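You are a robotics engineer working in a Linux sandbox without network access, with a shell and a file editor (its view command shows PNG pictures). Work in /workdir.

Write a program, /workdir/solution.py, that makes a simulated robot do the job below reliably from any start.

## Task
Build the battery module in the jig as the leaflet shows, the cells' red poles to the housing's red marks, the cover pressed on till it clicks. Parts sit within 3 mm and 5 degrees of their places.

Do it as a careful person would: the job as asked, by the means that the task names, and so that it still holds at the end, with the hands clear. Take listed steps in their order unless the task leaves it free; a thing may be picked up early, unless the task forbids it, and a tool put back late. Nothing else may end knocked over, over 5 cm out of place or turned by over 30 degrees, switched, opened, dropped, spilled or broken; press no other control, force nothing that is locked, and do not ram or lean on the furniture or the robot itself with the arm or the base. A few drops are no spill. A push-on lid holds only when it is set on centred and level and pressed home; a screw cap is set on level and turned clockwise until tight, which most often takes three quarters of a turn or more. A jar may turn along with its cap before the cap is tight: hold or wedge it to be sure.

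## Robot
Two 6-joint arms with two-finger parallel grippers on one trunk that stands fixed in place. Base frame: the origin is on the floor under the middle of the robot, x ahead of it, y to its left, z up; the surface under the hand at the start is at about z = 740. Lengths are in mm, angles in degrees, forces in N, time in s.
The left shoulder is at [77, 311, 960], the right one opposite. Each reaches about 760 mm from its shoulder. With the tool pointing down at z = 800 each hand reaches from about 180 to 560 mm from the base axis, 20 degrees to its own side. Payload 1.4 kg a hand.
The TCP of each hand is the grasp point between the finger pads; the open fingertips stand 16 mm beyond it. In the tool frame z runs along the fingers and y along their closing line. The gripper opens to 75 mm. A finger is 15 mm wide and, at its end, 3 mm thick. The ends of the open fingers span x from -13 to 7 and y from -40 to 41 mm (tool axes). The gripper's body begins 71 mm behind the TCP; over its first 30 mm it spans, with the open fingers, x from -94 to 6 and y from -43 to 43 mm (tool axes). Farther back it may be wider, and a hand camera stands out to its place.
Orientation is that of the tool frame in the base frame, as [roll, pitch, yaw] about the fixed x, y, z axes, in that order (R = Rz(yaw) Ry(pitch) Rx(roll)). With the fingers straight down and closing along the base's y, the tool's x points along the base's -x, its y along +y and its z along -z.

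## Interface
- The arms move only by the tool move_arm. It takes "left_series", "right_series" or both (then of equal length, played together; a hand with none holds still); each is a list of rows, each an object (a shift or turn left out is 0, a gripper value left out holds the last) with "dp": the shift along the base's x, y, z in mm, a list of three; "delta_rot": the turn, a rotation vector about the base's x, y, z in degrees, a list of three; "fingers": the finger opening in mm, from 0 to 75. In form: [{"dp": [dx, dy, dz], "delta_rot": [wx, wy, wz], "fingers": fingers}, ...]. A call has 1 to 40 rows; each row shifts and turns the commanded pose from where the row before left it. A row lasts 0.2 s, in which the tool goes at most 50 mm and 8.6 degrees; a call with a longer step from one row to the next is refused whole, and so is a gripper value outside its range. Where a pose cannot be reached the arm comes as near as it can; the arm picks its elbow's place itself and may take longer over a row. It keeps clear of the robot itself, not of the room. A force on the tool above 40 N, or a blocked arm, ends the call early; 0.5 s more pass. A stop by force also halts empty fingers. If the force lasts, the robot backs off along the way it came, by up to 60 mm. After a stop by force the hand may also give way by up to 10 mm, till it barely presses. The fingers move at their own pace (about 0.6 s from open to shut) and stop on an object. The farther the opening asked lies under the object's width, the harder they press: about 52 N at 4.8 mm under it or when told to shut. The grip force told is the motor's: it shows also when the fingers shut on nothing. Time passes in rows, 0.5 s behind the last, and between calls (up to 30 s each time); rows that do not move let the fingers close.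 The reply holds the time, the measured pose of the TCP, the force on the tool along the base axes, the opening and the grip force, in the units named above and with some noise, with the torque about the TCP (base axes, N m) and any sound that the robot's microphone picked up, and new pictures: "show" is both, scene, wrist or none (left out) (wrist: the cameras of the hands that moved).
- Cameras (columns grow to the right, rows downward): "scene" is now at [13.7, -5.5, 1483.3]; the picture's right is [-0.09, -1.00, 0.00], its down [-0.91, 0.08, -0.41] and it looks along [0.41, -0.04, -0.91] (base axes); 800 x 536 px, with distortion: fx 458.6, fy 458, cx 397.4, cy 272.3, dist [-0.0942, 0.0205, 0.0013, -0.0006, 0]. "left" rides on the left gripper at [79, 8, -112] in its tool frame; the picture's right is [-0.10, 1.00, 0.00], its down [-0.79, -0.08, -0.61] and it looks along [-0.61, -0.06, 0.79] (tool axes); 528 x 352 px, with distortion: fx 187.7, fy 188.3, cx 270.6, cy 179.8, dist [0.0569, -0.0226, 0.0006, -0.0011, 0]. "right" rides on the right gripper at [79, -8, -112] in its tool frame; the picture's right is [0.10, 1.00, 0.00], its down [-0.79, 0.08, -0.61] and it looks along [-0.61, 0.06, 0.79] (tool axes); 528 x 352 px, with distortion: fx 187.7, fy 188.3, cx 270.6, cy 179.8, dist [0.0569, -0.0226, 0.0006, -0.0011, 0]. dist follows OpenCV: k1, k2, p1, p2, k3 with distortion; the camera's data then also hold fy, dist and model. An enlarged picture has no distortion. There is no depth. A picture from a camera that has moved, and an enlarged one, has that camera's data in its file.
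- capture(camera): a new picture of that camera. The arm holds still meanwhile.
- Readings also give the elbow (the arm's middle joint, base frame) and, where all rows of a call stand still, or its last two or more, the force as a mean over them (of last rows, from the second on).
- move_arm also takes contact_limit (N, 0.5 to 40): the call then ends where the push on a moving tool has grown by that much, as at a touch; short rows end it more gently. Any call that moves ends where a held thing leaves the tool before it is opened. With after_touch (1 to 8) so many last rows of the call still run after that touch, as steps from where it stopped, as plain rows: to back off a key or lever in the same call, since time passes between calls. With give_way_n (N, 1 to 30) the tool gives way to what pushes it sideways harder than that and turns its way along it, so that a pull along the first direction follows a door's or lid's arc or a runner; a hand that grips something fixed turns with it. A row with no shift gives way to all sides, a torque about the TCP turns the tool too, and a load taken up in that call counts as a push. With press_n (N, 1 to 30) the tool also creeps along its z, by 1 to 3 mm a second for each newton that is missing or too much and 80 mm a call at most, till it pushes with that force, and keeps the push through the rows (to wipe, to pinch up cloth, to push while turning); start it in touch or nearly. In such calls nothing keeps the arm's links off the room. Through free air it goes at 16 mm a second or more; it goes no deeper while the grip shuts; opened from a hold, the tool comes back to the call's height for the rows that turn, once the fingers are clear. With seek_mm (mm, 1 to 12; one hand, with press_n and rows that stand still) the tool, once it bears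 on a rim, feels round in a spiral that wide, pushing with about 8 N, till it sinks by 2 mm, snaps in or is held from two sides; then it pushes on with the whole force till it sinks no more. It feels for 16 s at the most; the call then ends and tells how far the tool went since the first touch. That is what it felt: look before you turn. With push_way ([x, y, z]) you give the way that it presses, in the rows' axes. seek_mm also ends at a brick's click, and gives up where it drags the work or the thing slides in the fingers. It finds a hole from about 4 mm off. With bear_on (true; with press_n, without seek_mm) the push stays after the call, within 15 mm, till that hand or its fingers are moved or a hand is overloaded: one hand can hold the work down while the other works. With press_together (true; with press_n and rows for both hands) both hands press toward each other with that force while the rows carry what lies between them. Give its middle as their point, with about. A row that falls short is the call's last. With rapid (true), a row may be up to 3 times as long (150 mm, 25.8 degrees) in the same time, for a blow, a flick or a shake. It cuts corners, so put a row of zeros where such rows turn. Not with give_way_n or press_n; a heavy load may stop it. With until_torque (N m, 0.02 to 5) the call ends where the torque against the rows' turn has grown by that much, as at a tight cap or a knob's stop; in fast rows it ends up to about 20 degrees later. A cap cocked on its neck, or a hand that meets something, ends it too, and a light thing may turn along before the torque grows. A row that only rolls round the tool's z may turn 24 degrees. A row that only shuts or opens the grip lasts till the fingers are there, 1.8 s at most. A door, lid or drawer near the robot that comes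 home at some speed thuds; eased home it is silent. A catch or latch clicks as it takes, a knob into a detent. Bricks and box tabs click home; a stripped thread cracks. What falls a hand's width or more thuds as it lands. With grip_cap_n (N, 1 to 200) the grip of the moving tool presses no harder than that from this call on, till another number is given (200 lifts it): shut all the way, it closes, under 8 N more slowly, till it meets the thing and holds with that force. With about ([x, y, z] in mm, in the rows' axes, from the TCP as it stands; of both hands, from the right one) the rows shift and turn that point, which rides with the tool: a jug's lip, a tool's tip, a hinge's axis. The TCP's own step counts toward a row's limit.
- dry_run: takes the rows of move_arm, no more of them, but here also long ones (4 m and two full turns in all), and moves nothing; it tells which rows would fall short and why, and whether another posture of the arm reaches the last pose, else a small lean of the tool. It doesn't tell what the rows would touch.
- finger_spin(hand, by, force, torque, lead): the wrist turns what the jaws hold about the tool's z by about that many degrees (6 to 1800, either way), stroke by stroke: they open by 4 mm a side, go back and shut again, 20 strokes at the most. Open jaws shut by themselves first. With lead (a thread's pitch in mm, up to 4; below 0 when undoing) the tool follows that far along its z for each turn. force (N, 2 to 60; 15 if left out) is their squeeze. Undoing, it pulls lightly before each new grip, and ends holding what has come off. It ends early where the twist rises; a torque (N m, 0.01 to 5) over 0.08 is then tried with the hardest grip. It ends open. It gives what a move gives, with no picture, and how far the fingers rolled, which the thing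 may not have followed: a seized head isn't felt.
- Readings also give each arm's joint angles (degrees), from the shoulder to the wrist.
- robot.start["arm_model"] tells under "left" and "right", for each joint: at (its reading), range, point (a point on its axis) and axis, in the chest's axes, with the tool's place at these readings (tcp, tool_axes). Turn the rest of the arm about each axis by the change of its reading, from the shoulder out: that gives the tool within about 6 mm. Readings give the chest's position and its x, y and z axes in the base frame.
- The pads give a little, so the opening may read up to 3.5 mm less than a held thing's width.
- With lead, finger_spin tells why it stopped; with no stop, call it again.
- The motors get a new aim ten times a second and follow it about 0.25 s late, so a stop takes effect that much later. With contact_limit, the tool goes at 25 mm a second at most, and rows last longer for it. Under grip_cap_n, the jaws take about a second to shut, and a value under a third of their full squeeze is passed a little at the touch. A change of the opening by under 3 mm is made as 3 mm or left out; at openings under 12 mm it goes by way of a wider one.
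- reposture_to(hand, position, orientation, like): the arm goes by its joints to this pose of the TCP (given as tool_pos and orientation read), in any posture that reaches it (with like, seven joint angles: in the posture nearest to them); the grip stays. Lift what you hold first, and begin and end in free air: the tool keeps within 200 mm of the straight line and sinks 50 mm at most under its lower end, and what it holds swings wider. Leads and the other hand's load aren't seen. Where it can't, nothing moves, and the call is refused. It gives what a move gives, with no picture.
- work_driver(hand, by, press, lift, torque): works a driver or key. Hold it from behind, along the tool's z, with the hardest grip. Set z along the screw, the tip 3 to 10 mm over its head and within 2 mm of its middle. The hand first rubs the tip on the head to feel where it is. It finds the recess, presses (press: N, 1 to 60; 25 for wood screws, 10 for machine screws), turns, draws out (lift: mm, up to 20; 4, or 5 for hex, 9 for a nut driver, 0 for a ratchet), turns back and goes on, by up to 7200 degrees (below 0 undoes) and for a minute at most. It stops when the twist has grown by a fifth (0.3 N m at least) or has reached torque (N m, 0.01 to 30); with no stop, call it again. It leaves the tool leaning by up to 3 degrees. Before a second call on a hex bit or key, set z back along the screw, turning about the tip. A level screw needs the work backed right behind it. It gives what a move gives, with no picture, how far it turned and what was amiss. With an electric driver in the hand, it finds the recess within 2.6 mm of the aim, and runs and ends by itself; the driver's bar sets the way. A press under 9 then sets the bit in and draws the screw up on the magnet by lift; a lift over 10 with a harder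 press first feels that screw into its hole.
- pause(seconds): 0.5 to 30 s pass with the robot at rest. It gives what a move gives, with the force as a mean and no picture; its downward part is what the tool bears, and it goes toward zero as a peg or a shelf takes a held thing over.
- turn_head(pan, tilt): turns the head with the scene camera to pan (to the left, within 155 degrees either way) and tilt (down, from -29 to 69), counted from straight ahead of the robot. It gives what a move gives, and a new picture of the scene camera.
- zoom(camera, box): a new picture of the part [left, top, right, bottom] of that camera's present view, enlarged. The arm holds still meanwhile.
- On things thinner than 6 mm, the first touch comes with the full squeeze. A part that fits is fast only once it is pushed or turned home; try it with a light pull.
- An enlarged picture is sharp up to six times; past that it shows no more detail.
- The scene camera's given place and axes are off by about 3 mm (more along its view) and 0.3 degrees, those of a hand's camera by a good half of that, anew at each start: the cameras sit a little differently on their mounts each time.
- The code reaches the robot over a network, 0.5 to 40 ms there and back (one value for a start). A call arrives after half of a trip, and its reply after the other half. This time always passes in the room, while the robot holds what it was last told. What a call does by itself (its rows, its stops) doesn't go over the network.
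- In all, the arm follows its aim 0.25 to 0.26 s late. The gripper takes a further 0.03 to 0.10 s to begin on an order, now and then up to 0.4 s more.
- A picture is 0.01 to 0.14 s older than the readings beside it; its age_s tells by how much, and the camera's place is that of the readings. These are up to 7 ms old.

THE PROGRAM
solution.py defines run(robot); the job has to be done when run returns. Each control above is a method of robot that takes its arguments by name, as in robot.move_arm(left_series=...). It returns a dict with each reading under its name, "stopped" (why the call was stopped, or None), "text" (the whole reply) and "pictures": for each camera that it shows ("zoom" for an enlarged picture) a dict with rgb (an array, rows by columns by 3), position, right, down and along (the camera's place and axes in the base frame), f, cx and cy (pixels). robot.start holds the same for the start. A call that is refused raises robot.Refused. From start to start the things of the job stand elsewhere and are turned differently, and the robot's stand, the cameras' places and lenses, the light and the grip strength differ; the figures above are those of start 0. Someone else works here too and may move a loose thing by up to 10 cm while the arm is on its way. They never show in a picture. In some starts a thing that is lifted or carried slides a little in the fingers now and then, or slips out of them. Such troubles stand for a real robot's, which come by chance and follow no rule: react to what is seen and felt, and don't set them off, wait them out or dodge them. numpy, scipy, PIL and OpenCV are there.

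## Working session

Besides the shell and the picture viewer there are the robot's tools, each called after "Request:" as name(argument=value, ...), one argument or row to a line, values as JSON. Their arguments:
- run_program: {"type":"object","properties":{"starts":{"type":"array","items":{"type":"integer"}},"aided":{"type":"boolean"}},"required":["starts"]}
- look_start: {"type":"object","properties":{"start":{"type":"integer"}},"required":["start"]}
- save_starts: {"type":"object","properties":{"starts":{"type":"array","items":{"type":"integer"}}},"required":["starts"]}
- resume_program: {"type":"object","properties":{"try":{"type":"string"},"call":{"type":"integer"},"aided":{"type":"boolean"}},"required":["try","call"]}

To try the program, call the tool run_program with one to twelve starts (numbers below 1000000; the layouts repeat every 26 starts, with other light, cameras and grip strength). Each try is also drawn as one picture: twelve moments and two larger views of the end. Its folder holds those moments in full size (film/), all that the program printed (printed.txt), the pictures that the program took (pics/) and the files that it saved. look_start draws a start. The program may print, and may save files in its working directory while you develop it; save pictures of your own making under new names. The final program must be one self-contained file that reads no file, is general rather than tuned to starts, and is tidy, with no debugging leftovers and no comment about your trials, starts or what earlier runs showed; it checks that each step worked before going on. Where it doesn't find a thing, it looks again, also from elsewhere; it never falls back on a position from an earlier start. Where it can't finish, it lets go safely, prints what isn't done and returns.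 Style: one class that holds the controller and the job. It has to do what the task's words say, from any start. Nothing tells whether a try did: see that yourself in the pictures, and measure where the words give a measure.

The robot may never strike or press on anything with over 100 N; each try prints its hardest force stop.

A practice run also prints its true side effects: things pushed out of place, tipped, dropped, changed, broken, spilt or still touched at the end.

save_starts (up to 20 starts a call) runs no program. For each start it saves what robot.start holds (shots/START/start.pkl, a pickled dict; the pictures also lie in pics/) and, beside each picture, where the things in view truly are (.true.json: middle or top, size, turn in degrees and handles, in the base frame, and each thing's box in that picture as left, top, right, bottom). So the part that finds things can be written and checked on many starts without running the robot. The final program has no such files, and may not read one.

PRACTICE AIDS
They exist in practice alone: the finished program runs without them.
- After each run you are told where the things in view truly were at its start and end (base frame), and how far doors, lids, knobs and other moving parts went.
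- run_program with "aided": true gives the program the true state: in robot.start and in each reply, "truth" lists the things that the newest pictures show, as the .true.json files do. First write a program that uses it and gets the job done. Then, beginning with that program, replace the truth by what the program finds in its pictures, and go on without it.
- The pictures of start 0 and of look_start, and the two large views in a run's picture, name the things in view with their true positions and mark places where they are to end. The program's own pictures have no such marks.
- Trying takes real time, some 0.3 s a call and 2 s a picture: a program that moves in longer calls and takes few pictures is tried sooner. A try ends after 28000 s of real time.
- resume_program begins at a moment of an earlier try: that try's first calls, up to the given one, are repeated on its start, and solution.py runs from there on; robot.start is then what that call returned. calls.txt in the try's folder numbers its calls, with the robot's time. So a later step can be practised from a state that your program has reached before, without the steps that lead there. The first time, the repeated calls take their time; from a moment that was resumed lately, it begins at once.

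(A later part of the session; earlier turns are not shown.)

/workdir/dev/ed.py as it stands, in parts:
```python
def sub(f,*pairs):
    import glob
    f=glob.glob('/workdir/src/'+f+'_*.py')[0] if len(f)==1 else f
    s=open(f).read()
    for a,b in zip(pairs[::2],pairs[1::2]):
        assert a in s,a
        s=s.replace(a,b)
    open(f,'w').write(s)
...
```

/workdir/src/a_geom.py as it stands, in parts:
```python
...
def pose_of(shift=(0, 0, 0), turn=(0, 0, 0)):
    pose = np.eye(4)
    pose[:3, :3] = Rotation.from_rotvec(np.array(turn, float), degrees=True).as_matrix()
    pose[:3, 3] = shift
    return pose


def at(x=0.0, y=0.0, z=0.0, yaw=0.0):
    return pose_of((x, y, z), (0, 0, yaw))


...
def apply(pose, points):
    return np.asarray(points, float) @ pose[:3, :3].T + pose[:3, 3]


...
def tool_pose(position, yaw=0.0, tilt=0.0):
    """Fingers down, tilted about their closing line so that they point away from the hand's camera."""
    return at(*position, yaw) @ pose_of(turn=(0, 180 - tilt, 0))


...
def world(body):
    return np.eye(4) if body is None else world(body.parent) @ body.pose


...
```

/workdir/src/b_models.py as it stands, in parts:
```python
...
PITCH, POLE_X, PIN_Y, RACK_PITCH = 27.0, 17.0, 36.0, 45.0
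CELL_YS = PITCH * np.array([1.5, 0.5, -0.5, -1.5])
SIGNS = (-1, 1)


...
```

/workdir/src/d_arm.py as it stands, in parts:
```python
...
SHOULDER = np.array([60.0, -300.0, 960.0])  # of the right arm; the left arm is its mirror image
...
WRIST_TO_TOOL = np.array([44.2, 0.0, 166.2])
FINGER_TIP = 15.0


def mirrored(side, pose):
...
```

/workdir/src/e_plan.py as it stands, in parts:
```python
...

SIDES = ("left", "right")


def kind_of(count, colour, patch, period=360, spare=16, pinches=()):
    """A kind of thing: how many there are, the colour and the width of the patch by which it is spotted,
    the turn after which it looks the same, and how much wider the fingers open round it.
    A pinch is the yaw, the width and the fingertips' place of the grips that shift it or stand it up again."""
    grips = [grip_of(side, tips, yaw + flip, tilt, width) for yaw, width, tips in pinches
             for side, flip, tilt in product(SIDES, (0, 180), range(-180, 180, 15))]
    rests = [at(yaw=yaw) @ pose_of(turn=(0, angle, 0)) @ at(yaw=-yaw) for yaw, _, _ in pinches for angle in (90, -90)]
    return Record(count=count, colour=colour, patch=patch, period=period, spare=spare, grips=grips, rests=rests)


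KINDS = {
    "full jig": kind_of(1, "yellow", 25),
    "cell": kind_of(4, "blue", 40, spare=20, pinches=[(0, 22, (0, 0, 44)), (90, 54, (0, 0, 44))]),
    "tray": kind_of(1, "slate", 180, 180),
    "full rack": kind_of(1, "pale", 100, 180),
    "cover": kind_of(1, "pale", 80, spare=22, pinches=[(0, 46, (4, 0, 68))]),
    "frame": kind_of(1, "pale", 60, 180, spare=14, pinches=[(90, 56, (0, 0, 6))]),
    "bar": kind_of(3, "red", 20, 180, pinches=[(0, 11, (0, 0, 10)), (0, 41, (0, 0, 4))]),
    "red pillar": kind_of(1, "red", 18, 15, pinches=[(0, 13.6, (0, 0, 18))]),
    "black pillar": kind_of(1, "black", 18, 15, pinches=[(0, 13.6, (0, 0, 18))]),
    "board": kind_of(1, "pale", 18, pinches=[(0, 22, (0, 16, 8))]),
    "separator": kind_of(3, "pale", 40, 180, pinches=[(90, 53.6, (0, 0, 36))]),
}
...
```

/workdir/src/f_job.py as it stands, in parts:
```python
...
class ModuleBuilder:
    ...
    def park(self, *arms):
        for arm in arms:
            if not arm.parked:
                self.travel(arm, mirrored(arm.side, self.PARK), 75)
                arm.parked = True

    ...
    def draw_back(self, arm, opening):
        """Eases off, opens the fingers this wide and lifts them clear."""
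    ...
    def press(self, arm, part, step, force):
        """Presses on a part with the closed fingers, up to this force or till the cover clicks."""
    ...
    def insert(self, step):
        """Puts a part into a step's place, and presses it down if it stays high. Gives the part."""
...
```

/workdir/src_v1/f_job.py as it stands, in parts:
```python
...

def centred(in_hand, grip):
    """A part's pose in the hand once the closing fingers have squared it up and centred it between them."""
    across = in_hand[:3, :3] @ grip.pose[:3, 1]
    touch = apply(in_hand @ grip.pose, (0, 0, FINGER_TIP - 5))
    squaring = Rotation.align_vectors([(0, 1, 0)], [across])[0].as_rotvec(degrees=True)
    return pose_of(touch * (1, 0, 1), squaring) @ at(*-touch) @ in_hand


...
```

```bash
cd /workdir && sed -n 1,360p src/f_job.py
```

```text
# ------------------------------------------------------------------------------------ the job

class Setback(Exception):
    """A step didn't go as planned; it may be tried again."""


class ModuleBuilder:
    PARK = tool_pose((240, -470, 920), -10, 10)
    LOOKOUT = tool_pose((500, -230, 910), 25, 10)
    HEAD_TILT = 52
    CLEAR_Z = BENCH_Z + 135
    ATTEMPTS = 6
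    TRIES = ((0, 0, 5), (0, 0, 6), (0.8, 0.6, 7), (-0.8, -0.6, 8), (0.8, -0.6, 9), (-0.8, 0.6, 10), (0, 0, 18))
    SPOTS = ((-150, 0), (-150, 45), (-150, -45), (-190, 20), (-190, -40), (-150, -95), (-200, 80), (-200, -100))

    def __init__(self, robot):
        self.robot = robot
        self.reply = robot.start
        self.lenses = dict(robot.start["pictures"])
        self.things = []
        self.fixtures = {}
        self.placed = {}
        self.housing = None
        self.clicked = False
        self.arms = {side: self.new_arm(side) for side in SIDES}
        self.take_readings(robot.start)
        for arm in self.arms.values():
            arm.aim = arm.read
            arm.camera.pose = inverse(arm.read) @ camera_pose(self.lenses[arm.side])

    @staticmethod
    def new_arm(side):
        tool = body_of("tool")
        hand = [body_of(name, MODELS[name], parent=tool) for name in ("finger +", "finger -", "palm")]
        return Record(side=side, tool=tool, hand=hand, links=[body_of("link", MODELS["link"]) for _ in range(2)],
                      camera=body_of(side, parent=tool), held=None, sightings=[], parked=False)

    # ---- moving

    def take_readings(self, reply):
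        self.reply = reply
        self.clicked |= bool(re.search(r"heard:.*(snap|click)", reply.get("text", "")))
        for side, arm in self.arms.items():
            turn = Rotation.from_euler("xyz", reply[side + "_orientation"], degrees=True)
            arm.read = pose_of(reply[side + "_tool_pos"], turn.as_rotvec(degrees=True))
            arm.opening, arm.force = reply[side + "_width"], np.array(reply[side + "_ft_force"])
            arm.tool.pose = true_pose(arm)
            arm.hand[0].pose, arm.hand[1].pose = at(y=arm.opening / 2), at(y=-arm.opening / 2)
            for link, pose in zip(arm.links, links_at(side, joints_of(side, arm.read))):
                link.pose = pose

    def send(self, arm, aims, fingers=None):
        """Takes the arm's command through these poses, one to a row."""
        arm.parked = False
        for first in range(0, len(aims), 40):
            poses = [arm.aim] + aims[first:first + 40]
            steps = [difference(goal, pose) for pose, goal in zip(poses, poses[1:])]
            rows = [{"dp": step[:3].tolist(), "delta_rot": step[3:].tolist()} for step in steps]
            if fingers is not None:
                rows[0]["fingers"] = float(np.clip(fingers, 0, 75))
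            self.take_readings(self.robot.move_arm(**{arm.side + "_series": rows}))
            stop = self.reply["stopped"] or ""
            arm.aim = arm.read if stop or "out of reach" in self.reply["text"] else poses[-1]
            if arm.held and (arm.opening < max(1, arm.grip.width - 5) or "left the tool" in stop):
                raise Setback(f"the {self.unload(arm).name} slipped out of the fingers")
            if stop:
                raise Setback(f"the {arm.side} arm {stop}")

    @staticmethod
    def unload(arm):
        part, arm.held = arm.held, None
        attach(part, None)
        return part

    @staticmethod
    def aim_for(arm, pose):
        return tool_at(arm.side, joints_for(arm, within_reach(arm, pose)))

    def follow(self, arm, aims, pace, fingers=None):
        rows = []
        for aim in aims:
            rows += line(rows[-1] if rows else arm.aim, aim, pace)
        self.send(arm, rows, fingers)

    def glide(self, arm, pose, pace=8.0, fingers=None):
        """Moves the tool in a straight line."""
        self.follow(arm, [self.aim_for(arm, p) for p in line(arm.tool.pose, pose, 25)], pace, fingers)

    def set_fingers(self, arm, opening):
        self.send(arm, [arm.aim] * 2, opening)

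    @staticmethod
    def strain(arm):
        """How much farther than in free air the tool is from its command: a measure of how hard it is pushed."""
        return difference(arm.read, arm.aim)

    def check_free(self, arm):
        """Makes sure that the tool, which ought to be in free air, doesn't bear on anything."""
        strain = self.strain(arm)[:3]
        if np.linalg.norm(strain) > 8 and unit(strain) @ arm.force > 10:
            self.follow(arm, [arm.read], 8)
            raise Setback(f"the {arm.side} hand met something")

    def note_lag(self, arm, share=1.0):
        """Takes what the tool lags behind its command, in free air, as the zero of the strain."""
        arm.aim = moved(arm.aim, share * self.strain(arm))

    def nudge(self, arm, step, pivot=None):
        """Shifts the command, and turns it about a point."""
        lever = at(*(np.zeros(3) if pivot is None else pivot - arm.tool.pose[:3, 3]) + arm.aim[:3, 3])
        self.follow(arm, [lever @ pose_of(step[:3], step[3:]) @ inverse(lever) @ arm.aim], 3)

    def travel(self, arm, goal, fingers=None):
        """Goes up, across above everything on the bench, keeping away from the leaflet at its back, and down."""
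        start = arm.tool.pose
        load = apply(arm.held.pose, arm.held.model.points) if arm.held else np.zeros((0, 3))
        bulk = np.vstack([finger_points(75), PALM_POINTS, load])
        first, last = (within_reach(arm, raised(p, max(0, self.CLEAR_Z - apply(p, bulk)[:, 2].min())), 8)
                       for p in (start, goal))
        back = self.housing.pose[0, 3] + 50 if self.housing else np.inf
        corners = np.array([first[:3, 3], first[:3, 3], last[:3, 3], last[:3, 3]])
        if abs(first[1, 3] - last[1, 3]) > 110:
            corners[1:3, 0] = np.minimum(corners[1:3, 0], back)
        gone = np.r_[0, np.cumsum(np.linalg.norm(np.diff(corners, axis=0), axis=1) + 1e-3)]
        postures = joints_of(arm.side, first), joints_of(arm.side, last)
        count = int(max(gone[-1] / 25, np.abs(postures[1] - postures[0]).max() / 6)) + 2
        across = [tool_at(arm.side, joints) for joints in np.linspace(*postures, count)]
        for pose, far in zip(across, np.linspace(0, gone[-1], count)):
            pose[:3, 3] = [np.interp(far, gone, column) for column in corners.T]
        poses = line(start, first, 20) + across[1:] + line(last, goal, 20)
        self.follow(arm, [self.aim_for(arm, pose) for pose in poses], 35, fingers)
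        self.check_free(arm)
        self.note_lag(arm)

    def park(self, *arms):
        for arm in arms:
            if not arm.parked:
                self.travel(arm, mirrored(arm.side, self.PARK), 75)
                arm.parked = True

    # ---- looking

    def scene(self):
        return self.things + [body for arm in self.arms.values() for body in arm.hand + arm.links]

    def standing(self):
        return [body for body in self.things if all(body is not arm.held for arm in self.arms.values())]

    def loose_parts(self):
        return [body for body in self.standing() if body.name not in self.fixtures and not rides_on(body, self.housing)]

    def near(self, point, distance):
        return [body for body in self.standing() if np.linalg.norm(corners_of(body) - point, axis=1).min() < distance]

    def head(self):
        return body_of("scene", pose=camera_pose(self.lenses["scene"]))

    def zoom(self, camera, point, radius):
        """An enlarged picture that reaches radius mm to either side of a point."""
        lens = self.lenses[camera.name]
        size = np.array(lens["rgb"].shape[1::-1])
        seen = apply(inverse(world(camera)), point)
        depth = max(seen[2], 40)
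        flat = np.clip(seen[:2] / depth, -1.3, 1.3)
        bulge = 1 + lens["dist"][0] * (flat @ flat) + lens["dist"][1] * (flat @ flat) ** 2
        half = size * min(0.5, radius / depth * lens["f"] / size[0])
        middle = np.clip(flat * bulge * lens["f"] + (lens["cx"], lens["cy"]), half, size - half)
        reply = self.robot.zoom(camera=camera.name, box=np.r_[middle - half, middle + half].tolist())
        return view_of(reply["pictures"]["zoom"], camera, depth)

    def look(self, arm, point, doubt, target=None, from_head=False):
        """Finds where the tool truly is, which may be doubt mm off, by the things round a point.
        The target, or the part in the hand, is found anew as well. Gives the things that it went by."""
        views = [self.zoom(arm.camera, point, 85 + 4 * doubt)]
        unknowns = [loose(arm.tool, doubt / 2, doubt / 4)]
        bodies = self.locate(arm, views[0], self.near(point, 130 + 4 * doubt), unknowns[0], doubt)
        if from_head:
            views.append(self.zoom(self.head(), point, 125))
            unknowns.append(loose(views[1].camera, 2, 0.2))
        part = arm.held or target
        others = [body for body in bodies if body is not part]
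        unknowns += [self.play_of(body) for body in others if body.name not in self.fixtures]
        if part:
            unknown, options = self.slides(arm, doubt) if arm.held else self.shifts(part, doubt)
            refit(views, others + [part], self.scene(), unknowns + [unknown], [part], options, 2 + 0.4 * doubt)
        elif others:
            refine(views, others, self.scene(), unknowns)
        if bodies:
            note_sighting(arm)
        return bodies

    def locate(self, arm, view, bodies, unknown, doubt):
        """Finds the tool by the bodies in its camera's view. Gives them, or none if they aren't recognised."""
        if not bodies:
            return []
        expected = arm.tool.pose
        options = [at(*shift * (8 + doubt)) @ expected for shift in np.r_[[(0, 0, 0)], np.eye(3), -np.eye(3)]]
        refit([view], bodies, self.scene(), [unknown], bodies, options, 3 + 1.4 * doubt)
        if support(bodies) > 0.3:
            return bodies
        arm.tool.pose = unknown.mean = expected
        return []

    @staticmethod
    def slides(arm, doubt):
        """The held part as an unknown, and the poses to which it may have slid or swung in the fingers."""
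        pose, give = centred(arm.held.pose, arm.grip), doubt / 6
        down = -arm.tool.pose[2, :3] * (1, 0, 1)
        swings = [at(z=10) @ pose_of(turn=(0, angle, 0)) @ at(z=-10) for angle in (-18, -9, 9, 18)]
        options = [at(*far * down) @ pose for far in range(-8, 25, 4)] + [swing @ pose for swing in swings]
        return loose(arm.held, (give, 0.5, give), (0.8, give, 0.8), pose), options

    def shifts(self, part, doubt):
        """A standing part as an unknown, and the poses that it may have instead: higher, or nearer to the head."""
        sight = world(self.head())[:3, 3] - middle_of(part)
        shifts = [UP * z for z in range(0, 26, 5)] + [sight / sight[2] * z for z in (-15, -7, 7, 15)]
        return resting(part, 0.3 * doubt, 0.4 * doubt, 0.15 * doubt), [at(*shift) @ part.pose for shift in shifts]

    def play_of(self, body):
        """How far a thing that stands by may turn out to be from where it was last seen."""
        if body is self.housing:
            return loose(body, (0.15, 0.15, 0.01), (0.01, 0.01, 0.1))
        if body.parent is self.housing:
            mean = moved(body.pose, 0.15 * difference(body.place, body.pose))
            return loose(body, (0.2, 0.2, 0.02), (0.3 if body.name == "cell" else 0.05, 0.05, 0.2), mean)
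        if body.parent:
            return loose(body, (0.7, 0.1, 0.02), (0.7, 0.02, 0.05))
        return loose(body, (0.5, 0.5, 0.05), (0.05, 0.05, 0.7))

    # ---- finding the things

    def get_ready(self):
        """Clears the head's view, and finds how each hand's camera sits on its mount from the fingers that it sees."""
        self.park(*self.arms.values())
        self.take_readings(self.robot.turn_head(pan=0, tilt=self.HEAD_TILT))
        self.lenses["scene"] = self.reply["pictures"]["scene"]
        for arm in self.arms.values():
            view = self.zoom(arm.camera, arm.tool.pose[:3, 3], 95)
            refine([view], arm.hand[:2], arm.hand[:2], [loose(arm.camera, 1.5, 0.1)])

    def take_stock(self):
        """Makes sure of where the loose parts are, and searches for all that is missing."""
        self.park(*self.arms.values())
        for body in self.loose_parts():
            if self.confirm(self.head(), body) < 0.5:
                self.things.remove(body)
        for views in self.outlooks():
            for name in filter(self.missing, KINDS):
                self.search(name, views)
            if not any(map(self.missing, KINDS)):
                break

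    def missing(self, name):
        return sum(body.name == name for body in self.things) < KINDS[name].count

    def outlooks(self):
        """Sets of pictures of the bench: from the head, and then from each hand."""
        for x in (520, 280):
            yield [self.zoom(self.head(), (x, y, BENCH_Z), 360) for y in (230, -230)]
        for arm in self.arms.values():
            pose = mirrored(arm.side, self.LOOKOUT)
            self.travel(arm, pose)
            points = [np.array([x, y * pose[1, 3], BENCH_Z]) for x, y in ((580, 0.2), (620, 1.2))]
            self.look(arm, points[0], 20)
            yield [self.zoom(arm.camera, point, 200) for point in points]
            self.park(arm)

    def search(self, name, views):
        """Takes a close look at each patch of the right colour, till all things of a kind are found."""
        kind, fits = KINDS[name], []
        for view in views:
            for pixel in seeds(view, self.scene(), kind.colour, kind.patch):
                known = [body for body in self.things if body.name == name]
                if self.missing(name) and np.isinf(render(view, known, np.array([pixel]))[0][0]):
                    fits.append(self.examine(name, view.camera, point_at(view, pixel, BENCH_Z + 20)))
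                    self.admit(fits[-1], 0.75)
        for body in sorted(fits, key=lambda fit: -fit.score):
            self.admit(body, 0.55)

    def examine(self, name, camera, spot):
        """The best fit of a thing at a spot: standing or, if that matches poorly, fallen over."""
        kind = KINDS[name]
        view = self.zoom(camera, spot, 100 + 0.5 * np.ptp(MODELS[name].points, axis=0).max())
        around_it = self.scene(), list(self.fixtures.values())
        fits = [fit_near(view, name, spot, [at(yaw=wrap(yaw, kind.period)) for yaw in range(0, kind.period, 15)],
                         *around_it)]
        if kind.rests and support(fits) < 0.8:
            rests = kind.rests + [pose_of(turn=(180, 0, 0))]
            fits.append(fit_near(view, name, spot, [at(yaw=yaw) @ rest for yaw in range(0, 360, 15) for rest in rests],
                                 *around_it))
        body = max(fits, key=lambda fit: fit.score)
        if support([body]) > 0.45:
            self.confirm(camera, body)
        return body

    def confirm(self, camera, body):
        """Takes a close look at a thing that stands on its own; tells how well it matches."""
        view, scene = self.zoom(camera, middle_of(body), 150), self.scene() + [body] * (body not in self.things)
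        unknowns = [loose(body, (2, 0.3, 0.1), (2, 0.1, 0.2)) if body.parent else resting(body, 5, 8)]
        refit([view], [body], scene, unknowns, [body], [body.pose], 6)
        return support([body])

    def admit(self, body, least):
        """Takes a fit for a thing on the bench if it matches this well and nothing else stands there."""
        taken = clearance(middle_of(body)[None], self.things) < 0 or any(
            np.linalg.norm(middle_of(body) - middle_of(other)) < 10 for other in self.things)
        if taken or support([body]) < least or not self.missing(body.name):
            return
        self.things.append(body)
        if not KINDS[body.name].grips:
            self.fixtures[body.name] = body
        if body.name == "full jig":
            body.model = MODELS["jig"]
            self.housing = body_of("housing", MODELS["housing"], body.pose)
            self.things.append(self.housing)
        if body.name == "full rack":
            body.model = MODELS["rack"]
            self.things += [body_of("separator", MODELS["separator"], slot, body) for slot in RACK_SLOTS]

    # ---- planning

    def grip_merit(self, part, pose, grip):
        """How much room, in the joints and round the hand, a grip on a part with this pose leaves; below 0, none."""
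        arm, tool = self.arms[grip.side], pose @ grip.pose
        if tool[2, 2] > -0.3 or abs(tool[2, 1]) > 0.6:
            return -np.inf
        margin = min(reach_margin(arm, tool), 15)
        if margin < 0:
            return margin
        fingers, palm = apply(tool, finger_points(grip.width + KINDS[part.name].spare)), apply(tool, PALM_POINTS)
        fixtures = self.fixtures.values()
        others = [body for body in self.things if body is not part and body not in fixtures]
        under_fingers = min(fingers[:, 2].min() - BENCH_Z, clearance(fingers, fixtures))
        room = min(1.5 * (clearance(np.vstack([fingers, palm]), others) - 2), 4 * (under_fingers + 3),
                   min(palm[:, 2].min() - BENCH_Z, clearance(palm, fixtures, 25)) - 8)
        awkward = 0.02 * abs(joints_of(arm.side, tool)[4]) + 2 * abs(tool[2, 0] + 0.35)
        return min(margin, reach_margin(arm, raised(tool, 25)) + 3, room) * (1 - awkward / 15)

    def step_grip(self, part, pose, step):
        """The merit of the best grip with which the part can go to its step's place, and that grip."""
        if not upright(pose):
            return -np.inf, None
        period = KINDS[part.name].period
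        grips = [Record(side=grip.side, pose=at(yaw=turn) @ grip.pose, width=grip.width, turn=turn)
                 for grip in step.grips for turn in range(0, 360, period)]
        return max(((self.grip_merit(part, pose, grip), grip) for grip in grips), key=lambda option: option[0])

    def spots_for(self, part, lying):
        """Poses in which a part can be set down: in front of the jig, or in a free slot of the rack."""
        others = [body for body in self.things if body is not part]
        corners = np.vstack([corners_of(body)[:, :2] for body in others])
        room = 35 + np.ptp(part.model.points, axis=0)[:2 + lying].max() / 2
        points = [apply(self.housing.pose, (x, y, 0))[:2] for x, y in self.SPOTS]
        points = [point for point in points if np.linalg.norm(corners - point, axis=1).min() > room][:3]
        spots, rests = [], [np.eye(4)] + KINDS[part.name].rests * lying
        if part.name == "separator":
            slots = [self.fixtures["full rack"].pose @ slot @ at(yaw=yaw) for slot in RACK_SLOTS for yaw in (0, 180)]
            spots, rests = [slot for slot in slots if clearance(apply(slot, [(0, 0, 35)]), others) > 8], rests[1:]
        for point, rest, yaw in product(points, rests, range(0, 360, 30)):
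            turned = apply(at(yaw=yaw) @ rest, part.model.points)
```

```bash
cd /workdir && sed -n 360,700p src/f_job.py
```

```text
            turned = apply(at(yaw=yaw) @ rest, part.model.points)
            low, middle = turned.min(0), (turned.min(0) + turned.max(0)) / 2
            spots.append(at(*point - middle[:2], BENCH_Z - low[2], yaw) @ rest)
        return spots

    def plan_ferry(self, part, step, grips):
        """Chooses one of these grips, each given with its merit, and a spot to set the part down at, such that
        its step's grip can take it there or after further moves. Gives the plan's merit, the grip and the spot."""
        pose = world(part)
        spots = self.spots_for(part, not upright(pose))
        worth = np.array([self.step_grip(part, spot, step)[0] for spot in spots])
        if spots and not upright(pose):
            merits = np.array([[self.grip_merit(part, spot, grip) for grip in KINDS[part.name].grips] for spot in spots])
            for _ in range(2):
                by_grip = np.minimum(merits, worth[:, None]).max(0)
                worth = np.maximum(worth, 0.4 * np.minimum(merits, by_grip).max(1))
        best = (0, None, None)
        for (merit, grip), (onward, spot) in product(grips, zip(worth, spots)):
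            ease = 1 - np.linalg.norm(difference(spot, pose)[3:]) / 1500
            if min(merit, onward) * ease > best[0]:
                option = (min(merit, onward, self.grip_merit(part, spot, grip)) * ease, grip, spot)
                best = max(best, option, key=lambda plan: plan[0])
        return best

    def choose(self, step):
        """A part for a step, a grip on it and, if it has to be shifted or stood up first, the spot for that."""
        front, place = apply(self.housing.pose, (-150, 0, 0)), self.place_of(step)[:3, 3]
        parts = [body for body in self.loose_parts() if body.name == step.name]
        parts.sort(key=lambda body: (np.linalg.norm((middle_of(body) - place)[:2]) > 60, not upright(world(body)),
                                     np.linalg.norm(middle_of(body) - front)))
        for part in parts:
            merit, grip = self.step_grip(part, world(part), step)
            if merit < 9:
                grips = [(self.grip_merit(part, world(part), other), other) for other in KINDS[part.name].grips]
                better, ferry_grip, spot = self.plan_ferry(part, step, grips)
                if better > max(0, merit + 3):
                    return part, ferry_grip, spot
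            if grip and (merit > 0 or part is parts[-1]):
                part.pose = part.pose @ at(yaw=grip.turn)
                grip.pose = at(yaw=-grip.turn) @ grip.pose
                return part, grip, None
        raise Setback(f"no {step.name} is in sight and within reach")

    def place_of(self, step):
        """Where a part belongs, going by where the parts that it fits onto truly are."""
        nominal = self.housing.pose @ step.place
        shifts = [difference(world(self.placed[s.label]) @ inverse(s.place) @ step.place, nominal)
                  for s in STEPS if s.label in step.on]
        return moved(nominal, np.mean(shifts, axis=0) * (1, 1, 0, 0, 0, 1)) if shifts else nominal

    # ---- handling

    def pick(self, part, grip):
        """Takes a part, steering the open fingers round it by sight; gives the arm that holds it."""
        arm = self.arms[grip.side]
        self.park(*(other for other in self.arms.values() if other is not arm))
        tips = apply(world(part) @ grip.pose, (0, 0, FINGER_TIP))
        above = corners_of(part)[:, 2].max() - tips[2] + 8
        hover = within_reach(arm, raised(world(part) @ grip.pose, above + 25), 10)
        self.travel(arm, hover, grip.width + KINDS[part.name].spare)
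        target = None if part.parent else part
        seen = self.look(arm, middle_of(part), 14, target, from_head=True)
        for body in seen:
            if body in self.loose_parts() and absent([body], 0.4 if body is target else 0.1):
                raise Setback(f"a {body.name} is no longer where it was seen")
        slack = 2.2
        for _ in range(14):
            if not seen or absent([part.parent or part], 0.3):
                raise Setback(f"the {part.name} is no longer where it was seen")
            error = difference(within_reach(arm, world(part) @ grip.pose, 10), arm.tool.pose)
            print("   approach", error, self.strain(arm)[:3])
            height, aside, high = -error[2], np.linalg.norm(error[:2]), -error[2] > min(12, above - 3)
            if height < (4 if self.strain(arm)[2] > 3 else 1.5) and aside < slack:
                break
            self.check_free(arm)
            if high:
                self.note_lag(arm)
                keep = above if height > above + 10 or (height > above - 5 and aside > 3) else 5
                self.nudge(arm, np.r_[0.75 * error[:2], keep - height, error[3:]])
            elif aside < slack:
                self.nudge(arm, np.r_[0.3 * error[:2], 0.5 - height, 0, 0, 0])
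            else:
                self.nudge(arm, np.r_[0.6 * error[:2], 0.6 * (3 - height), 0, 0, 0])
            slack += 0.4 * (not high)
            seen = self.look(arm, middle_of(part), 4, target)
        else:
            raise Setback(f"the fingers don't get round the {part.name}")
        in_hand = inverse(arm.tool.pose) @ world(part)
        self.set_fingers(arm, 0)
        if not max(1, grip.width - 4.5) < arm.opening < grip.width + 2.5:
            raise Setback(f"the fingers didn't close on the {part.name}")
        arm.held, arm.grip, part.parent, part.pose = part, grip, arm.tool, centred(in_hand, grip)
        self.glide(arm, raised(arm.tool.pose, 25), 5)
        self.look(arm, middle_of(part), 8)
        return arm

    def draw_back(self, arm, opening):
        """Eases off, opens the fingers this wide and lifts them clear."""
        self.follow(arm, [raised(arm.read, 1.5)], 5)
        if arm.held:
            self.unload(arm)
        self.set_fingers(arm, opening)
        self.follow(arm, [raised(arm.aim, 20)], 4)
        self.glide(arm, raised(arm.tool.pose, 20), fingers=60 if opening < 60 else 75)

    def put_down(self, arm, spot):
        """Sets the held part on the bench, or into a slot of the rack."""
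        part = arm.held
        rack = self.fixtures["full rack"] if part.name == "separator" and upright(spot) else None
        gate, slack, leeway = (14, 1.2, 2) if rack else (0, 5, 6)
        self.deliver(arm, step_of(None, part.name, inverse(self.housing.pose) @ spot, [], gate,
                                  release=KINDS[part.name].spare, slack=slack, leeway=leeway))
        part.pose = moved(part.pose, difference(spot, part.pose) * (0, 0, 1, 1, 1, 0))
        attach(part, rack)

    def deliver(self, arm, step):
        """Carries the held part to a step's place, lowers it in and lets go."""
        part = arm.held
        self.bring(arm, step)
        for k, (x, y, push) in enumerate(self.TRIES):
            if self.lower(arm, step, at(x, y), push):
                break
            if k and world(part)[2, 3] - self.place_of(step)[2, 3] < 0.25 * step.gate:
                break
            self.follow(arm, [raised(arm.read, 12), raised(arm.read, 9)], 3)
            self.note_lag(arm)
            self.watch(arm)
        else:
            raise Setback(f"the {part.name} doesn't go into its place")
        self.draw_back(arm, arm.grip.width + step.release)

    def bring(self, arm, step):
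        """Takes the held part through a step's way points, each of them only once it is lined up at the last."""
        part, place = arm.held, self.place_of(step)
        for k, (x, y, z) in enumerate(step.entry):
            goal = moved(place, np.r_[self.housing.pose[:3, :3] @ (x, y, z + step.gate), 0, 0, 0])
            (self.glide if k else self.travel)(arm, goal @ inverse(part.pose))
            for again in range(5):
                self.check_free(arm)
                seen = self.look(arm, (middle_of(part) + place[:3, 3]) / 2, 5 if k or again else 12, from_head=True)
                if step.label and not seen:
                    raise Setback("the housing isn't seen from the hand")
                error = difference(goal, world(part))
                print("   bring", error, self.strain(arm)[:3])
                if k + 1 == len(step.entry) or (abs(error[1]) < 2 and error[2] < 4 and abs(error[5]) < 3):
                    break
                self.nudge(arm, 0.75 * error, world(part)[:3, 3])
            self.note_lag(arm)

    def watch(self, arm):
        self.look(arm, (world(arm.held)[:3, 3] + middle_of(arm.held)) / 2, 3, from_head=True)

    def lower(self, arm, step, offset, push):
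        """Steers the held part down into its place, a look to each small step; tells whether it got there.
        The command goes at most push mm beyond what the part meets."""
        part, blocked, sinking = arm.held, 0, True
        length = np.abs(part.model.points[:, :2]).max()
        for _ in range(45):
            error = difference(offset @ self.place_of(step), world(part))
            height, over = -error[2], -error[2] - step.gate
            if over > 2 and (sinking or self.strain(arm)[2] < 1):
                self.note_lag(arm, 0.6)
            strain, before = self.strain(arm), arm.read[2, 3]
            print("   lower", error, "over %.1f strain" % over, strain, self.reply[arm.side + "_ft_force"])
            if height < step.drop + step.leeway + 0.25 * push and (step.drop or strain[2] > 2):
                return True
            if blocked > 4:
                return False
            level = moved(arm.tool.pose, np.r_[error[:2], 0, error[3:]])
            error[3:] = difference(within_reach(arm, level), arm.tool.pose)[3:]
            off = np.abs(error[:2]).max() + 0.7 * length * np.radians(abs(error[5]))
            if over > 2:
                sink = max(1.5, 0.35 * over)
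            else:
                sink = np.clip(height - step.drop, 2.5, 2.5 if over > -3 else 7) / max(1, off / step.slack) ** 2
            shift = (1.2 if blocked else 0.75) * error[:2]
            if over < 2 or blocked:
                shift = np.clip(shift, strain[:2] - 6, strain[:2] + 6)
            if over > 8 and not blocked:
                turn = 0.7 * error[3:]
            else:
                turn = np.clip(0.6 * error[3:], -0.5, 0.5) * (np.abs(error[3:]) > (0.8, 0.8, 0.3))
            sink = min(max(sink, 1, 0.15 * push * blocked), push - strain[2])
            self.nudge(arm, np.r_[shift, -sink, turn], world(part)[:3, 3])
            if blocked == 3:
                self.wiggle(arm)
            sinking = arm.read[2, 3] < before - 1
            blocked = blocked + 1 if self.strain(arm)[2] > 3.5 and not sinking else 0
            self.watch(arm)
        return False

    def wiggle(self, arm):
        """Takes the command round in a spiral, out and back, so that a part that stands on a rim slips in."""
        turns = np.linspace(0, 1, 37)[1:]
        circle = 5 * np.sin(np.pi * turns) * np.exp(6j * np.pi * turns)
        self.send(arm, [at(z.real, z.imag) @ arm.aim for z in circle])

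    def press(self, arm, part, step, force):
        """Presses on a part with the closed fingers, up to this force or till the cover clicks."""
        top = apply(world(part), step.top)
        touch = tool_pose(top, step.press_yaw, 24) @ at(x=-6, z=-FINGER_TIP)
        self.travel(arm, raised(touch, 22), 0)
        for k in range(8):
            if not self.look(arm, top, 5 if k else 12, from_head=True):
                raise Setback("the housing isn't seen from the hand")
            error = difference(touch, arm.tool.pose)
            if error[2] > -7 and np.linalg.norm(error[:2]) < 1.5:
                break
            self.nudge(arm, np.r_[0.75 * error[:2], 0.6 * (error[2] + 3), 0, 0, 0])
        self.note_lag(arm)
        for _ in range(20):
            if arm.force[2] > force or (self.clicked and part.name == "cover"):
                break
            drift = difference(touch, arm.tool.pose)[:2]
            self.follow(arm, [at(*np.clip(0.5 * drift, -1, 1), -2.5) @ arm.aim], 1.5)
            print("   press", self.strain(arm), arm.tool.pose[:3, 3] - touch[:3, 3], arm.force)
        self.draw_back(arm, 0)

    # ---- the steps

    def fetch(self, step):
        """Picks up a part for a step, after shifting it within reach or standing it up if need be."""
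        for _ in range(5):
            part, grip, spot = self.choose(step)
            fallen = not upright(world(part))
            arm = self.pick(part, grip)
            if spot is None:
                return arm
            self.put_down(arm, spot)
            if fallen:
                self.things.remove(part)
                self.take_stock()
        raise Setback(f"the {step.name} can't be brought within reach")

    def seat_error(self, part, step):
        """How far a part is off its place: sideways, upwards, and in its turn."""
        error = difference(world(part), self.place_of(step))
        turn = wrap(yaw_of(world(part)) - yaw_of(self.place_of(step)), KINDS[part.name].period)
        return np.linalg.norm(error[:2]), error[2], abs(turn) * (KINDS[part.name].period >= 180)

    def seated(self, part, step):
        aside, height, turn = self.seat_error(part, step)
        return upright(world(part)) and aside < 3 and height < 2.5 and turn < 5 and support([part]) > 0.35

    def insert(self, step):
        """Puts a part into a step's place, and presses it down if it stays high. Gives the part."""
        arm = self.fetch(step)
        part, self.clicked = arm.held, False
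        try:
            self.deliver(arm, step)
        except Setback:
            if arm.held or self.seat_error(part, step)[0] > 3:
                raise
            self.draw_back(arm, arm.opening + 6)
        for force in (12, 25, None):
            part.pose = moved(part.pose, difference(self.place_of(step), part.pose) * (0.5, 0.5, 1, 1, 1, 0))
            self.look(arm, middle_of(part), 6, part, from_head=True)
            print("   placed", difference(part.pose, self.place_of(step)), support([part]))
            if self.seated(part, step):
                return part
            aside, height, _ = self.seat_error(part, step)
            if not force or aside > 3 or height < 2.5:
                raise Setback(f"the {part.name} isn't seen to sit in its place")
            self.press(arm, part, step, force)

    def free_hands(self, step):
        """Sets down what a hand still holds, and takes the hands away."""
        for arm in self.arms.values():
            if arm.held:
                grip = Record(side=arm.side, pose=inverse(arm.held.pose), width=arm.grip.width)
                spot = self.plan_ferry(arm.held, step, [(np.inf, grip)])[2]
                if spot is None:
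                    raise Setback(f"there is no room to set the {arm.held.name} down")
                self.put_down(arm, spot)
            elif not arm.parked:
                self.draw_back(arm, arm.opening + 6)
            self.park(arm)

    def do_step(self, step):
        """Does a step, starting it afresh after each setback; tells whether it is done."""
        for attempt in range(self.ATTEMPTS):
            try:
                if attempt:
                    self.free_hands(step)
                if attempt or not self.housing:
                    self.take_stock()
                if not self.housing:
                    raise Setback("the jig isn't in sight")
                if step.label not in self.placed:
                    there = [body for body in self.loose_parts() if body.name == step.name and self.seated(body, step)]
                    self.accept(there[0] if there else self.insert(step), step)
                if step.name == "cover" and not self.clicked:
                    self.press(self.arms["right"], self.placed["cover"], step, 32)
                    if not self.clicked:
                        raise Setback("the cover hasn't clicked")
                return True
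            except (Setback, self.robot.Refused) as setback:
                print(f"{step.label}: {setback}")
        return False

    def accept(self, part, step):
        attach(part, self.housing)
        self.placed[step.label], part.place = part, step.place
        part.pose = moved(part.pose, difference(part.place, part.pose) * (0, 0, 1, 1, 1, 0))

    def withdraw(self, step):
        """Ends with both hands empty and clear of the work."""
        for _ in range(3):
            try:
                return self.free_hands(step)
            except (Setback, self.robot.Refused) as setback:
                print(f"withdrawing: {setback}")

    def build(self):
        self.get_ready()
        for k, step in enumerate(STEPS):
            if not self.do_step(step):
                print("Not done:", ", ".join(later.label for later in STEPS[k:]))
                break
        else:
            print("The module is built and its cover has clicked.")
        self.withdraw(step)


def run(robot):
    ModuleBuilder(robot).build()
```

```bash
cd /workdir && cat dev/hook.py dev/ed.py dev/lib.py mk.py; ls dev; cat m.sh l.sh v.py
```

```text
# ======================================================================== DEV HOOKS
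import pickle, time, os, traceback, sys
np.set_printoptions(precision=1,suppress=True,linewidth=220)
_refine=refine; _N=[0]; _ON=[True]
def _draw(s):
    im=np.clip(s.view.rgb,0,255); im=(255*(im/255)**.75).astype(np.uint8)
    p,g=misfit(s); px=project(s.view,p)
    for (u,v),ok in zip(px,np.abs(g)<2.5*s.noise): cv2.circle(im,(int(u*16),int(v*16)),14,(0,255,255) if ok else (255,0,255),-1,cv2.LINE_AA,4)
    if s.view.camera.name!='scene': im=im[::-1,::-1]
    else: im=im[:,130:670]
    return cv2.resize(im,(int(im.shape[1]*354/im.shape[0]),354),interpolation=cv2.INTER_AREA)
class _P(pickle.Pickler):
    def persistent_id(s,o):
        if type(o) is Record:
            for k,m in MODELS.items():
                if o is m: return k
class _U(pickle.Unpickler):
    def persistent_load(s,k): return MODELS[k]
def refine(views,bodies,scene,unknowns,reaches=(12,6,3)):
    S=_refine(views,bodies,scene,unknowns,reaches)
    who=sys._getframe(1).f_code.co_name
    if reaches[-1]<=3 and who not in('fit_at_seed',):
        _N[0]+=1; os.makedirs('v',exist_ok=True)
        im=np.ascontiguousarray(np.hstack([_draw(s) for s in S])); cv2.putText(im,str(_N[0]),(3,15),0,.5,(255,255,0))
        cv2.imwrite('v/%d.jpg'%_N[0],im[...,::-1])
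        if KEEP:
            vs=[Record(**{**vars(v),'rgb':cv2.imencode('.jpg',v.rgb.round().astype(np.uint8),[1,96,cv2.IMWRITE_JPEG_SAMPLING_FACTOR,cv2.IMWRITE_JPEG_SAMPLING_FACTOR_444])[1],'slopes':{}}) for v in views]
            _P(open('v/%d.pkl'%_N[0],'wb')).dump((vs,bodies,scene,unknowns))
        log('      #%d'%_N[0],who.replace('refit','look'),' '.join('%s:%.2f/%d'%(b.name[:4]+('*' if b.parent and b.parent.name=='tool' else ''),b.support,b.shown) for b in bodies if b.shown>15 or (b.parent and b.parent.name=='tool')),'|',*['%s%s'%(u.body.name[:4],difference(u.body.pose,u.mean)) for u in unknowns if u.body.name!='scene' and (u.body.name in('tool','housing') or u is unknowns[-1]) and np.abs(difference(u.body.pose,u.mean)).max()>.5])
    return S
_print=print; _LOG=[]
def log(*a):
    with open('log.txt','a') as f: _print(*a,file=f)
def print(*a):
    log(*a)
    if not str(a[0]).startswith(' '): _print(*a)
class _R:
    def __init__(s,r,n): s.r=r; s.n=n; s.start=r.start; s.Refused=r.Refused
    def __getattr__(s,k):
        def f(**kw):
            s.n+=1; r=getattr(s.r,k)(**kw)
            if k=='move_arm':
                h='left' if 'left_series' in kw else 'right'
                extra=[l for l in r['text'].split('\n') if l and not l.startswith(('left_','right_','left joints','right joints','clock','chest','head'))]
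                log('     c%d'%s.n,sys._getframe(3).f_code.co_name,sys._getframe(4).f_code.co_name,h[0],len(kw[h+'_series']),np.array(r[h+'_tool_pos']),'F',np.array(r[h+'_ft_force']),'w',r[h+'_width'],r[h+'_grip_force'],r['stopped'] or '',*extra)
            return r
        return f
class Dev(ModuleBuilder):
    def __init__(s,robot):
        if RESUME: s.robot=robot; s.reply=robot.start
        else: super().__init__(robot)
    def send(s,arm,aims,fingers=None,**o):
        try: super().send(arm,aims,fingers,**o)
        finally:
            with open('moves.pkl','ab') as f: pickle.dump(dict(n=s.robot.n,side=arm.side,aims=aims,read=arm.read,F=s.reply[arm.side+'_ft_force'],T=s.reply[arm.side+'_torque'],q=s.reply[arm.side+'_joint angles'],who=[sys._getframe(k).f_code.co_name for k in (1,2,3)],clock=s.reply['clock']),f)
    def survey(s):
        if RESUME:
            import base64,io,zlib
            d=_U(io.BytesIO(zlib.decompress(base64.b64decode(RESUME)))).load(); s.robot.n=d.pop('n'); vars(s).update(d)
        else: super().survey()
        for b in s.things: log('  ',b.name,twist_of(b.pose))
    def do_step(s,step):
        if step.label in s.placed: return True
        if step.label==UNTIL: raise KeyboardInterrupt
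        a=s.arms['right']; p=a.parked; s.send(a,[a.aim]); a.parked=p
        d={k:v for k,v in vars(s).items() if k not in('robot','reply')}; d['n']=s.robot.n
        d['lenses']={k:{**v,'rgb':np.zeros(v['rgb'].shape[:2]+(0,))} for k,v in s.lenses.items()}
        _P(open('state_%s.pkl'%step.label.replace(' ',''),'wb')).dump(d)
        log('==',step.label,'call',s.robot.n,'t',int(time.time()-_T0))
        return super().do_step(step)
_T0=time.time()
def run(robot):
    d=Dev(_R(robot,0))
    try: d.build()
    except KeyboardInterrupt: d.park(*d.arms.values())
    except Exception: print(traceback.format_exc()[-900:])
    log('real',time.time()-_T0)
def sub(f,*pairs):
    import glob
    f=glob.glob('/workdir/src/'+f+'_*.py')[0] if len(f)==1 else f
    s=open(f).read()
    for a,b in zip(pairs[::2],pairs[1::2]):
        assert a in s,a
        s=s.replace(a,b)
    open(f,'w').write(s)
def between(f,a,b,new):
    import glob
    f=glob.glob('/workdir/src/'+f+'_*.py')[0] if len(f)==1 else f
    s=open(f).read(); i=s.index(a); j=s.index(b,i+1) if b else len(s)
    open(f,'w').write(s[:i]+new+s[j:])
import sys,pickle,json,os,time,glob
sys.path.insert(0,'/workdir/dev'); sys.path.insert(0,'/workdir')
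for f in sorted(glob.glob('/workdir/src/[a-e]_*.py')): exec(compile(open(f).read(),f,'exec'))
from sheet import load,rundir
from tile import tile
np.set_printoptions(precision=2,suppress=True,linewidth=200)
def draw(s,scale=1):
    im=cv2.resize(np.clip(s.view.rgb,0,255).astype(np.uint8),None,fx=scale,fy=scale,interpolation=cv2.INTER_CUBIC)
    p,g=misfit(s); px=(project(s.view,p)+.5)*scale-.5
    for (u,v),ok in zip(px,np.abs(g)<2.5*s.noise): cv2.circle(im,(int(u*16),int(v*16)),16,(0,255,255) if ok else (255,0,255),-1,cv2.LINE_AA,4)
    return im
def redraw(v,b,sc,scale=1):
    s=sample_edges(v,b,sc); match_edges(s,3); return draw(s,scale)
def pic(run,n):
    f=glob.glob(rundir(run)+'/pics/%03d_*.png'%n)[0]; j=json.load(open(f[:-3]+'json')); j=j.get('camera',j) if isinstance(j.get('camera'),dict) else j
    return dict(j,rgb=cv2.imread(f)[...,::-1])
def hview(run,n):
    p=pic(run,n); return view_of(p,body_of('scene',None,camera_pose(p)))
class _U(pickle.Unpickler):
    def persistent_load(s,k): return MODELS[k]
def fit(run,n):
    vs,b,sc,u=_U(open(rundir(run)+'/v/%d.pkl'%n,'rb')).load()
    for v in vs: v.rgb=cv2.imdecode(v.rgb,1).astype(np.float32)
    for v in vs: v.mat=widened(~widened(~colour_mask(v.rgb, "green"), 3), 25) | (v.camera.name == "scene")
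    return vs,b,sc,u
def state(run,l): return _U(open(rundir(run)+'/state_%s.pkl'%l,'rb')).load()
"""mk.py final | dev [until=label] [from=RUN_START:label] [keep=0]"""
import sys,glob,base64,zlib,re
sys.path.insert(0,'/workdir/dev')
from sheet import rundir
src='\n\n'.join(open(f).read() for f in sorted(glob.glob('/workdir/src/[a-f]_*.py')))
if sys.argv[1]!='final':
    o=dict(a.split('=') for a in sys.argv[2:]); res=''
    if 'from' in o:
        r,l=o['from'].split(':'); res=base64.b64encode(zlib.compress(open(rundir(r)+'/state_%s.pkl'%l.replace(' ',''),'rb').read())).decode()
        print(rundir(r),[x for x in open(rundir(r)+'/log.txt') if x.startswith('== '+l)])
    src+=open('/workdir/dev/hook.py').read()+'UNTIL=%r\nKEEP=%s\nRESUME=%r\n'%(o.get('until'),o.get('keep',1),res)
    if 'extra' in o: src+=open(o['extra']).read()
compile(src,'s','exec'); open('/workdir/solution.py','w').write(src)
import os; os.system('python /workdir/dev/lint.py /workdir/solution.py')
arm7.pkl
arm7_0.pkl
arm7_3.pkl
arm7_7.pkl
arm8_0.pkl
arm8_3.pkl
base.py
bundle.py
cams.pkl
ed.py
fr.py
hook.py
lib.py
lint.py
meas.py
mock.py
mv.py
params.json
plot.py
pmodels.py
r1.py
refit.py
s1.py
s2.py
sheet.py
show.py
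sight.pkl
sight.py
sight2.py
t.py
t1.py
t2.py
t3.py
t316.py
t4.py
t5.py
t6.py
x_fric.py
x_id.py
x_press.py
#!/bin/bash
# m.sh RUN from to : compact log
W=${W:-260} ./l.sh "$1" "$2" "$3" "^ +c[0-9]${4:+|$4}" | sed -E 's/(full|tray):[0-9.]+\/[0-9]+ //g; s/ look//; s/0\.([0-9][0-9])\//\1\//g; s/ strain \[([^ ]+ [^ ]+ [^ ]+).*/ s \1/'
#!/bin/bash
# l.sh RUN 'from' 'to' [grep -v pattern]
d=$(python -c "import sys;sys.path.insert(0,'/workdir/dev');from sheet import rundir;print(rundir('$1'))")
sed -n "/== $2/,/== ${3:-zzz}/p" $d/log.txt | grep -Ev "${4:-^\$}" | sed -E 's/ +/ /g; s/\[ /[/g; s/\. /  /g; s/ +/ /g; s/ follow//' | cut -c1-${W:-200}
"""v.py RUN cols scale n n n"""
import sys; sys.path.insert(0,'/workdir/dev')
from sheet import *
tile([rundir(sys.argv[1])+'/v/%s.jpg'%n for n in sys.argv[4:]],'/workdir/pics/a.png',int(sys.argv[2]),float(sys.argv[3]))
```

```bash
cd /workdir && cat > /tmp/e2.py <<'EOF'
import sys; sys.path.insert(0,'/workdir/dev')
from ed import *
sub('e','''SIDES = ("left", "right")
''','''def centred(in_hand, grip):
    """A part's pose in the hand once the closing fingers have squared it up and centred it between them."""
    across = in_hand[:3, :3] @ grip.pose[:3, 1]
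    touch = apply(in_hand @ grip.pose, (0, 0, FINGER_TIP - 5))
    squaring = Rotation.align_vectors([(0, 1, 0)], [across])[0].as_rotvec(degrees=True)
    return pose_of(touch * (1, 0, 1), squaring) @ at(*-touch) @ in_hand
''')
sub('d','FINGER_TIP = 15.0\n','FINGER_TIP = 15.0\nSIDES = ("left", "right")\n')
sub('b','SIGNS = (-1, 1)\n','RACK_SLOTS = [at(y=k * RACK_PITCH) for k in (-1, 0, 1)]\nSIGNS = (-1, 1)\n')
sub('e','def kind_of(count, colour, patch, period=360, spare=16, pinches=()):','def kind_of(count, colour, patch, period=360, spare=16, top=None, pinches=()):',
'the turn after which it looks the same, and how much wider the fingers open round it.','the turn after which it looks the same, how much wider the fingers open round it, and where to press on it.',
'spare=spare, grips=grips, rests=rests)','spare=spare, top=top, grips=grips, rests=rests)',
'spare=20, pinches','spare=20, top=(0, 0, 71.8), pinches','spare=22, pinches','spare=22, top=(4, 0, 74), pinches','spare=14, pinches','spare=14, top=(0, 0, 2.9), pinches',
'20, 180, pinches','20, 180, top=(0, 0, 18), pinches','18, 15, pinches','18, 15, top=(0, 0, 33.6), pinches','"pale", 18, pinches','"pale", 18, top=(0, 12, 13.4), pinches','40, 180, pinches','40, 180, top=(0, 0, 57.8), pinches')
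sub('f','def press(self, arm, part, step, force):','def press(self, part, force):',
'''        top = apply(world(part), step.top)''','''        arm = self.arms["right"]
        self.park(self.arms["left"])
        top = apply(world(part), KINDS[part.name].top)''',
'''        touch = tool_pose(top, step.press_yaw, 24)''','''        yaw = np.degrees(np.arctan2(*(top - SHOULDER)[1::-1])) if part.name == "cover" else 0
        touch = tool_pose(top, yaw, 24)''','self.press(arm, part, step, force)','arm = self.press(part, force)','self.press(self.arms["right"], self.placed["cover"], step, 32)','self.press(self.placed["cover"], 32)',
'''        self.draw_back(arm, 0)
''','''        self.draw_back(arm, 0)
        return arm
''','up to this force or till the cover clicks.','up to this force or till the cover clicks; gives the arm.')
EOF
python /tmp/e2.py && python mk.py final; grep -n "def press" -A32 src_v1/f_job.py; grep -n "def centred" -A10 src_v1/*.py; cat dev/mock.py; cat dev/sheet.py; ls runs | tail -20; ls shots
```

```text
423:    def press_home(self, arm, cover):
424-        """Presses on the middle of the cover with the closed fingers till it clicks."""
425-        top = apply(world(cover), (4, 0, cover.model.points[:, 2].max()))
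426-        yaw = np.degrees(np.arctan2(*(top - SHOULDER)[1::-1]))
427-        touch = tool_pose(top, yaw, 24) @ at(x=-6, z=-FINGER_TIP)
428-        self.glide(arm, raised(touch, 22), fingers=0)
429-        for _ in range(8):
430-            self.look(arm, top, 5, from_head=True)
431-            error = difference(touch, arm.tool.pose)
432-            if error[2] > -7 and np.linalg.norm(error[:2]) < 1.5:
433-                break
434-            self.nudge(arm, np.r_[0.75 * error[:2], 0.6 * (error[2] + 2), 0, 0, 0])
435-        self.note_lag(arm)
436-        while not self.clicked and self.reply[arm.side + "_ft_force"][2] < 32 and self.strain(arm)[2] < 35:
437-            self.follow(arm, [raised(arm.aim, -3)], 1.5)
438-            print("   press", self.strain(arm), arm.tool.pose[:3, 3] - touch[:3, 3], self.reply[arm.side + "_ft_force"])
439-        print("clicked", self.clicked, self.reply[arm.side + "_ft_force"])
440-        self.follow(arm, [raised(arm.read, 30)], 5)
441-
442-    def fetch(self, step):
443-        """Picks up a part for a step, after shifting it within reach if need be."""
444-        front = apply(self.housing.pose, (-140, 0, 0))
445-        parts = [body for body in self.loose_parts() if body.name == step.name]
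446-        if not parts:
447-            raise Setback(f"no {step.name} is in sight")
448-        part = min(parts, key=lambda body: np.linalg.norm(world(body)[:3, 3] - front))
449-        merit, pose, grip = self.best_grip(part, world(part), step.grips)
450-        if merit < 6:
451-            better, ferry_grip, spot = self.plan_ferry(part, step)
452-            if ferry_grip and better > merit:
453-                self.put_down(self.pick(part, ferry_grip), spot)
454-                merit, pose, grip = self.best_grip(part, world(part), step.grips)
455-        part.pose = inverse(world(part.parent)) @ pose
src_v1/f_job.py:504:def centred(in_hand, grip):
src_v1/f_job.py-505-    """A part's pose in the hand once the closing fingers have squared it up and centred it between them."""
src_v1/f_job.py-506-    across = in_hand[:3, :3] @ grip.pose[:3, 1]
src_v1/f_job.py-507-    touch = apply(in_hand @ grip.pose, (0, 0, FINGER_TIP - 5))
src_v1/f_job.py-508-    squaring = Rotation.align_vectors([(0, 1, 0)], [across])[0].as_rotvec(degrees=True)
src_v1/f_job.py-509-    return pose_of(touch * (1, 0, 1), squaring) @ at(*-touch) @ in_hand
src_v1/f_job.py-510-
src_v1/f_job.py-511-
src_v1/f_job.py-512-def run(robot):
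src_v1/f_job.py-513-    ModuleBuilder(robot).build()
import sys,pickle,numpy as np,io,contextlib
sys.path.insert(0,'/workdir')
import solution
class R:
    start=pickle.load(open('/workdir/shots/0/start.pkl','rb'))
    def __getattr__(s,k): return lambda **kw: s.start
with contextlib.redirect_stdout(io.StringIO()): solution.run(R())
import sys,pickle,glob,cv2,numpy as np
sys.path.insert(0,'/workdir')
from tile import tile
def rundir(n):
    a=str(n).split('_'); return sorted(glob.glob(f'/workdir/runs/{int(a[0]):03d}_'+('start'+a[1] if len(a)>1 else '*')))[0]
def load(n): return pickle.load(open(rundir(n)+'/log.pkl','rb'))
if __name__=='__main__':
    L=load(sys.argv[1])['log']; ims=[]
    sel=sys.argv[5:]
    for i,e in enumerate(L):
        if e['tag'] in sel or str(i) in sel:
            im=e['pic']['rgb'].copy()
            if im.shape[1]>600: im=cv2.resize(im,(528,354),interpolation=cv2.INTER_AREA)
            cv2.putText(im,str(i),(3,15),0,0.5,(255,255,0)); ims.append(im)
    tile(ims,'/workdir/pics/'+sys.argv[2]+'.png',int(sys.argv[3]),float(sys.argv[4]))
018_start0
019_start0
020_start0
021_start0
022_start0
022_start1
022_start2
022_start3
023_start1
023_start10
023_start11
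023_start3
023_start4
023_start5
023_start6
023_start7
023_start8
023_start9
024_start3
024_start7
0
1
10
11
12
13
14
15
16
17
18
19
2
3
4
5
6
7
8
9
```

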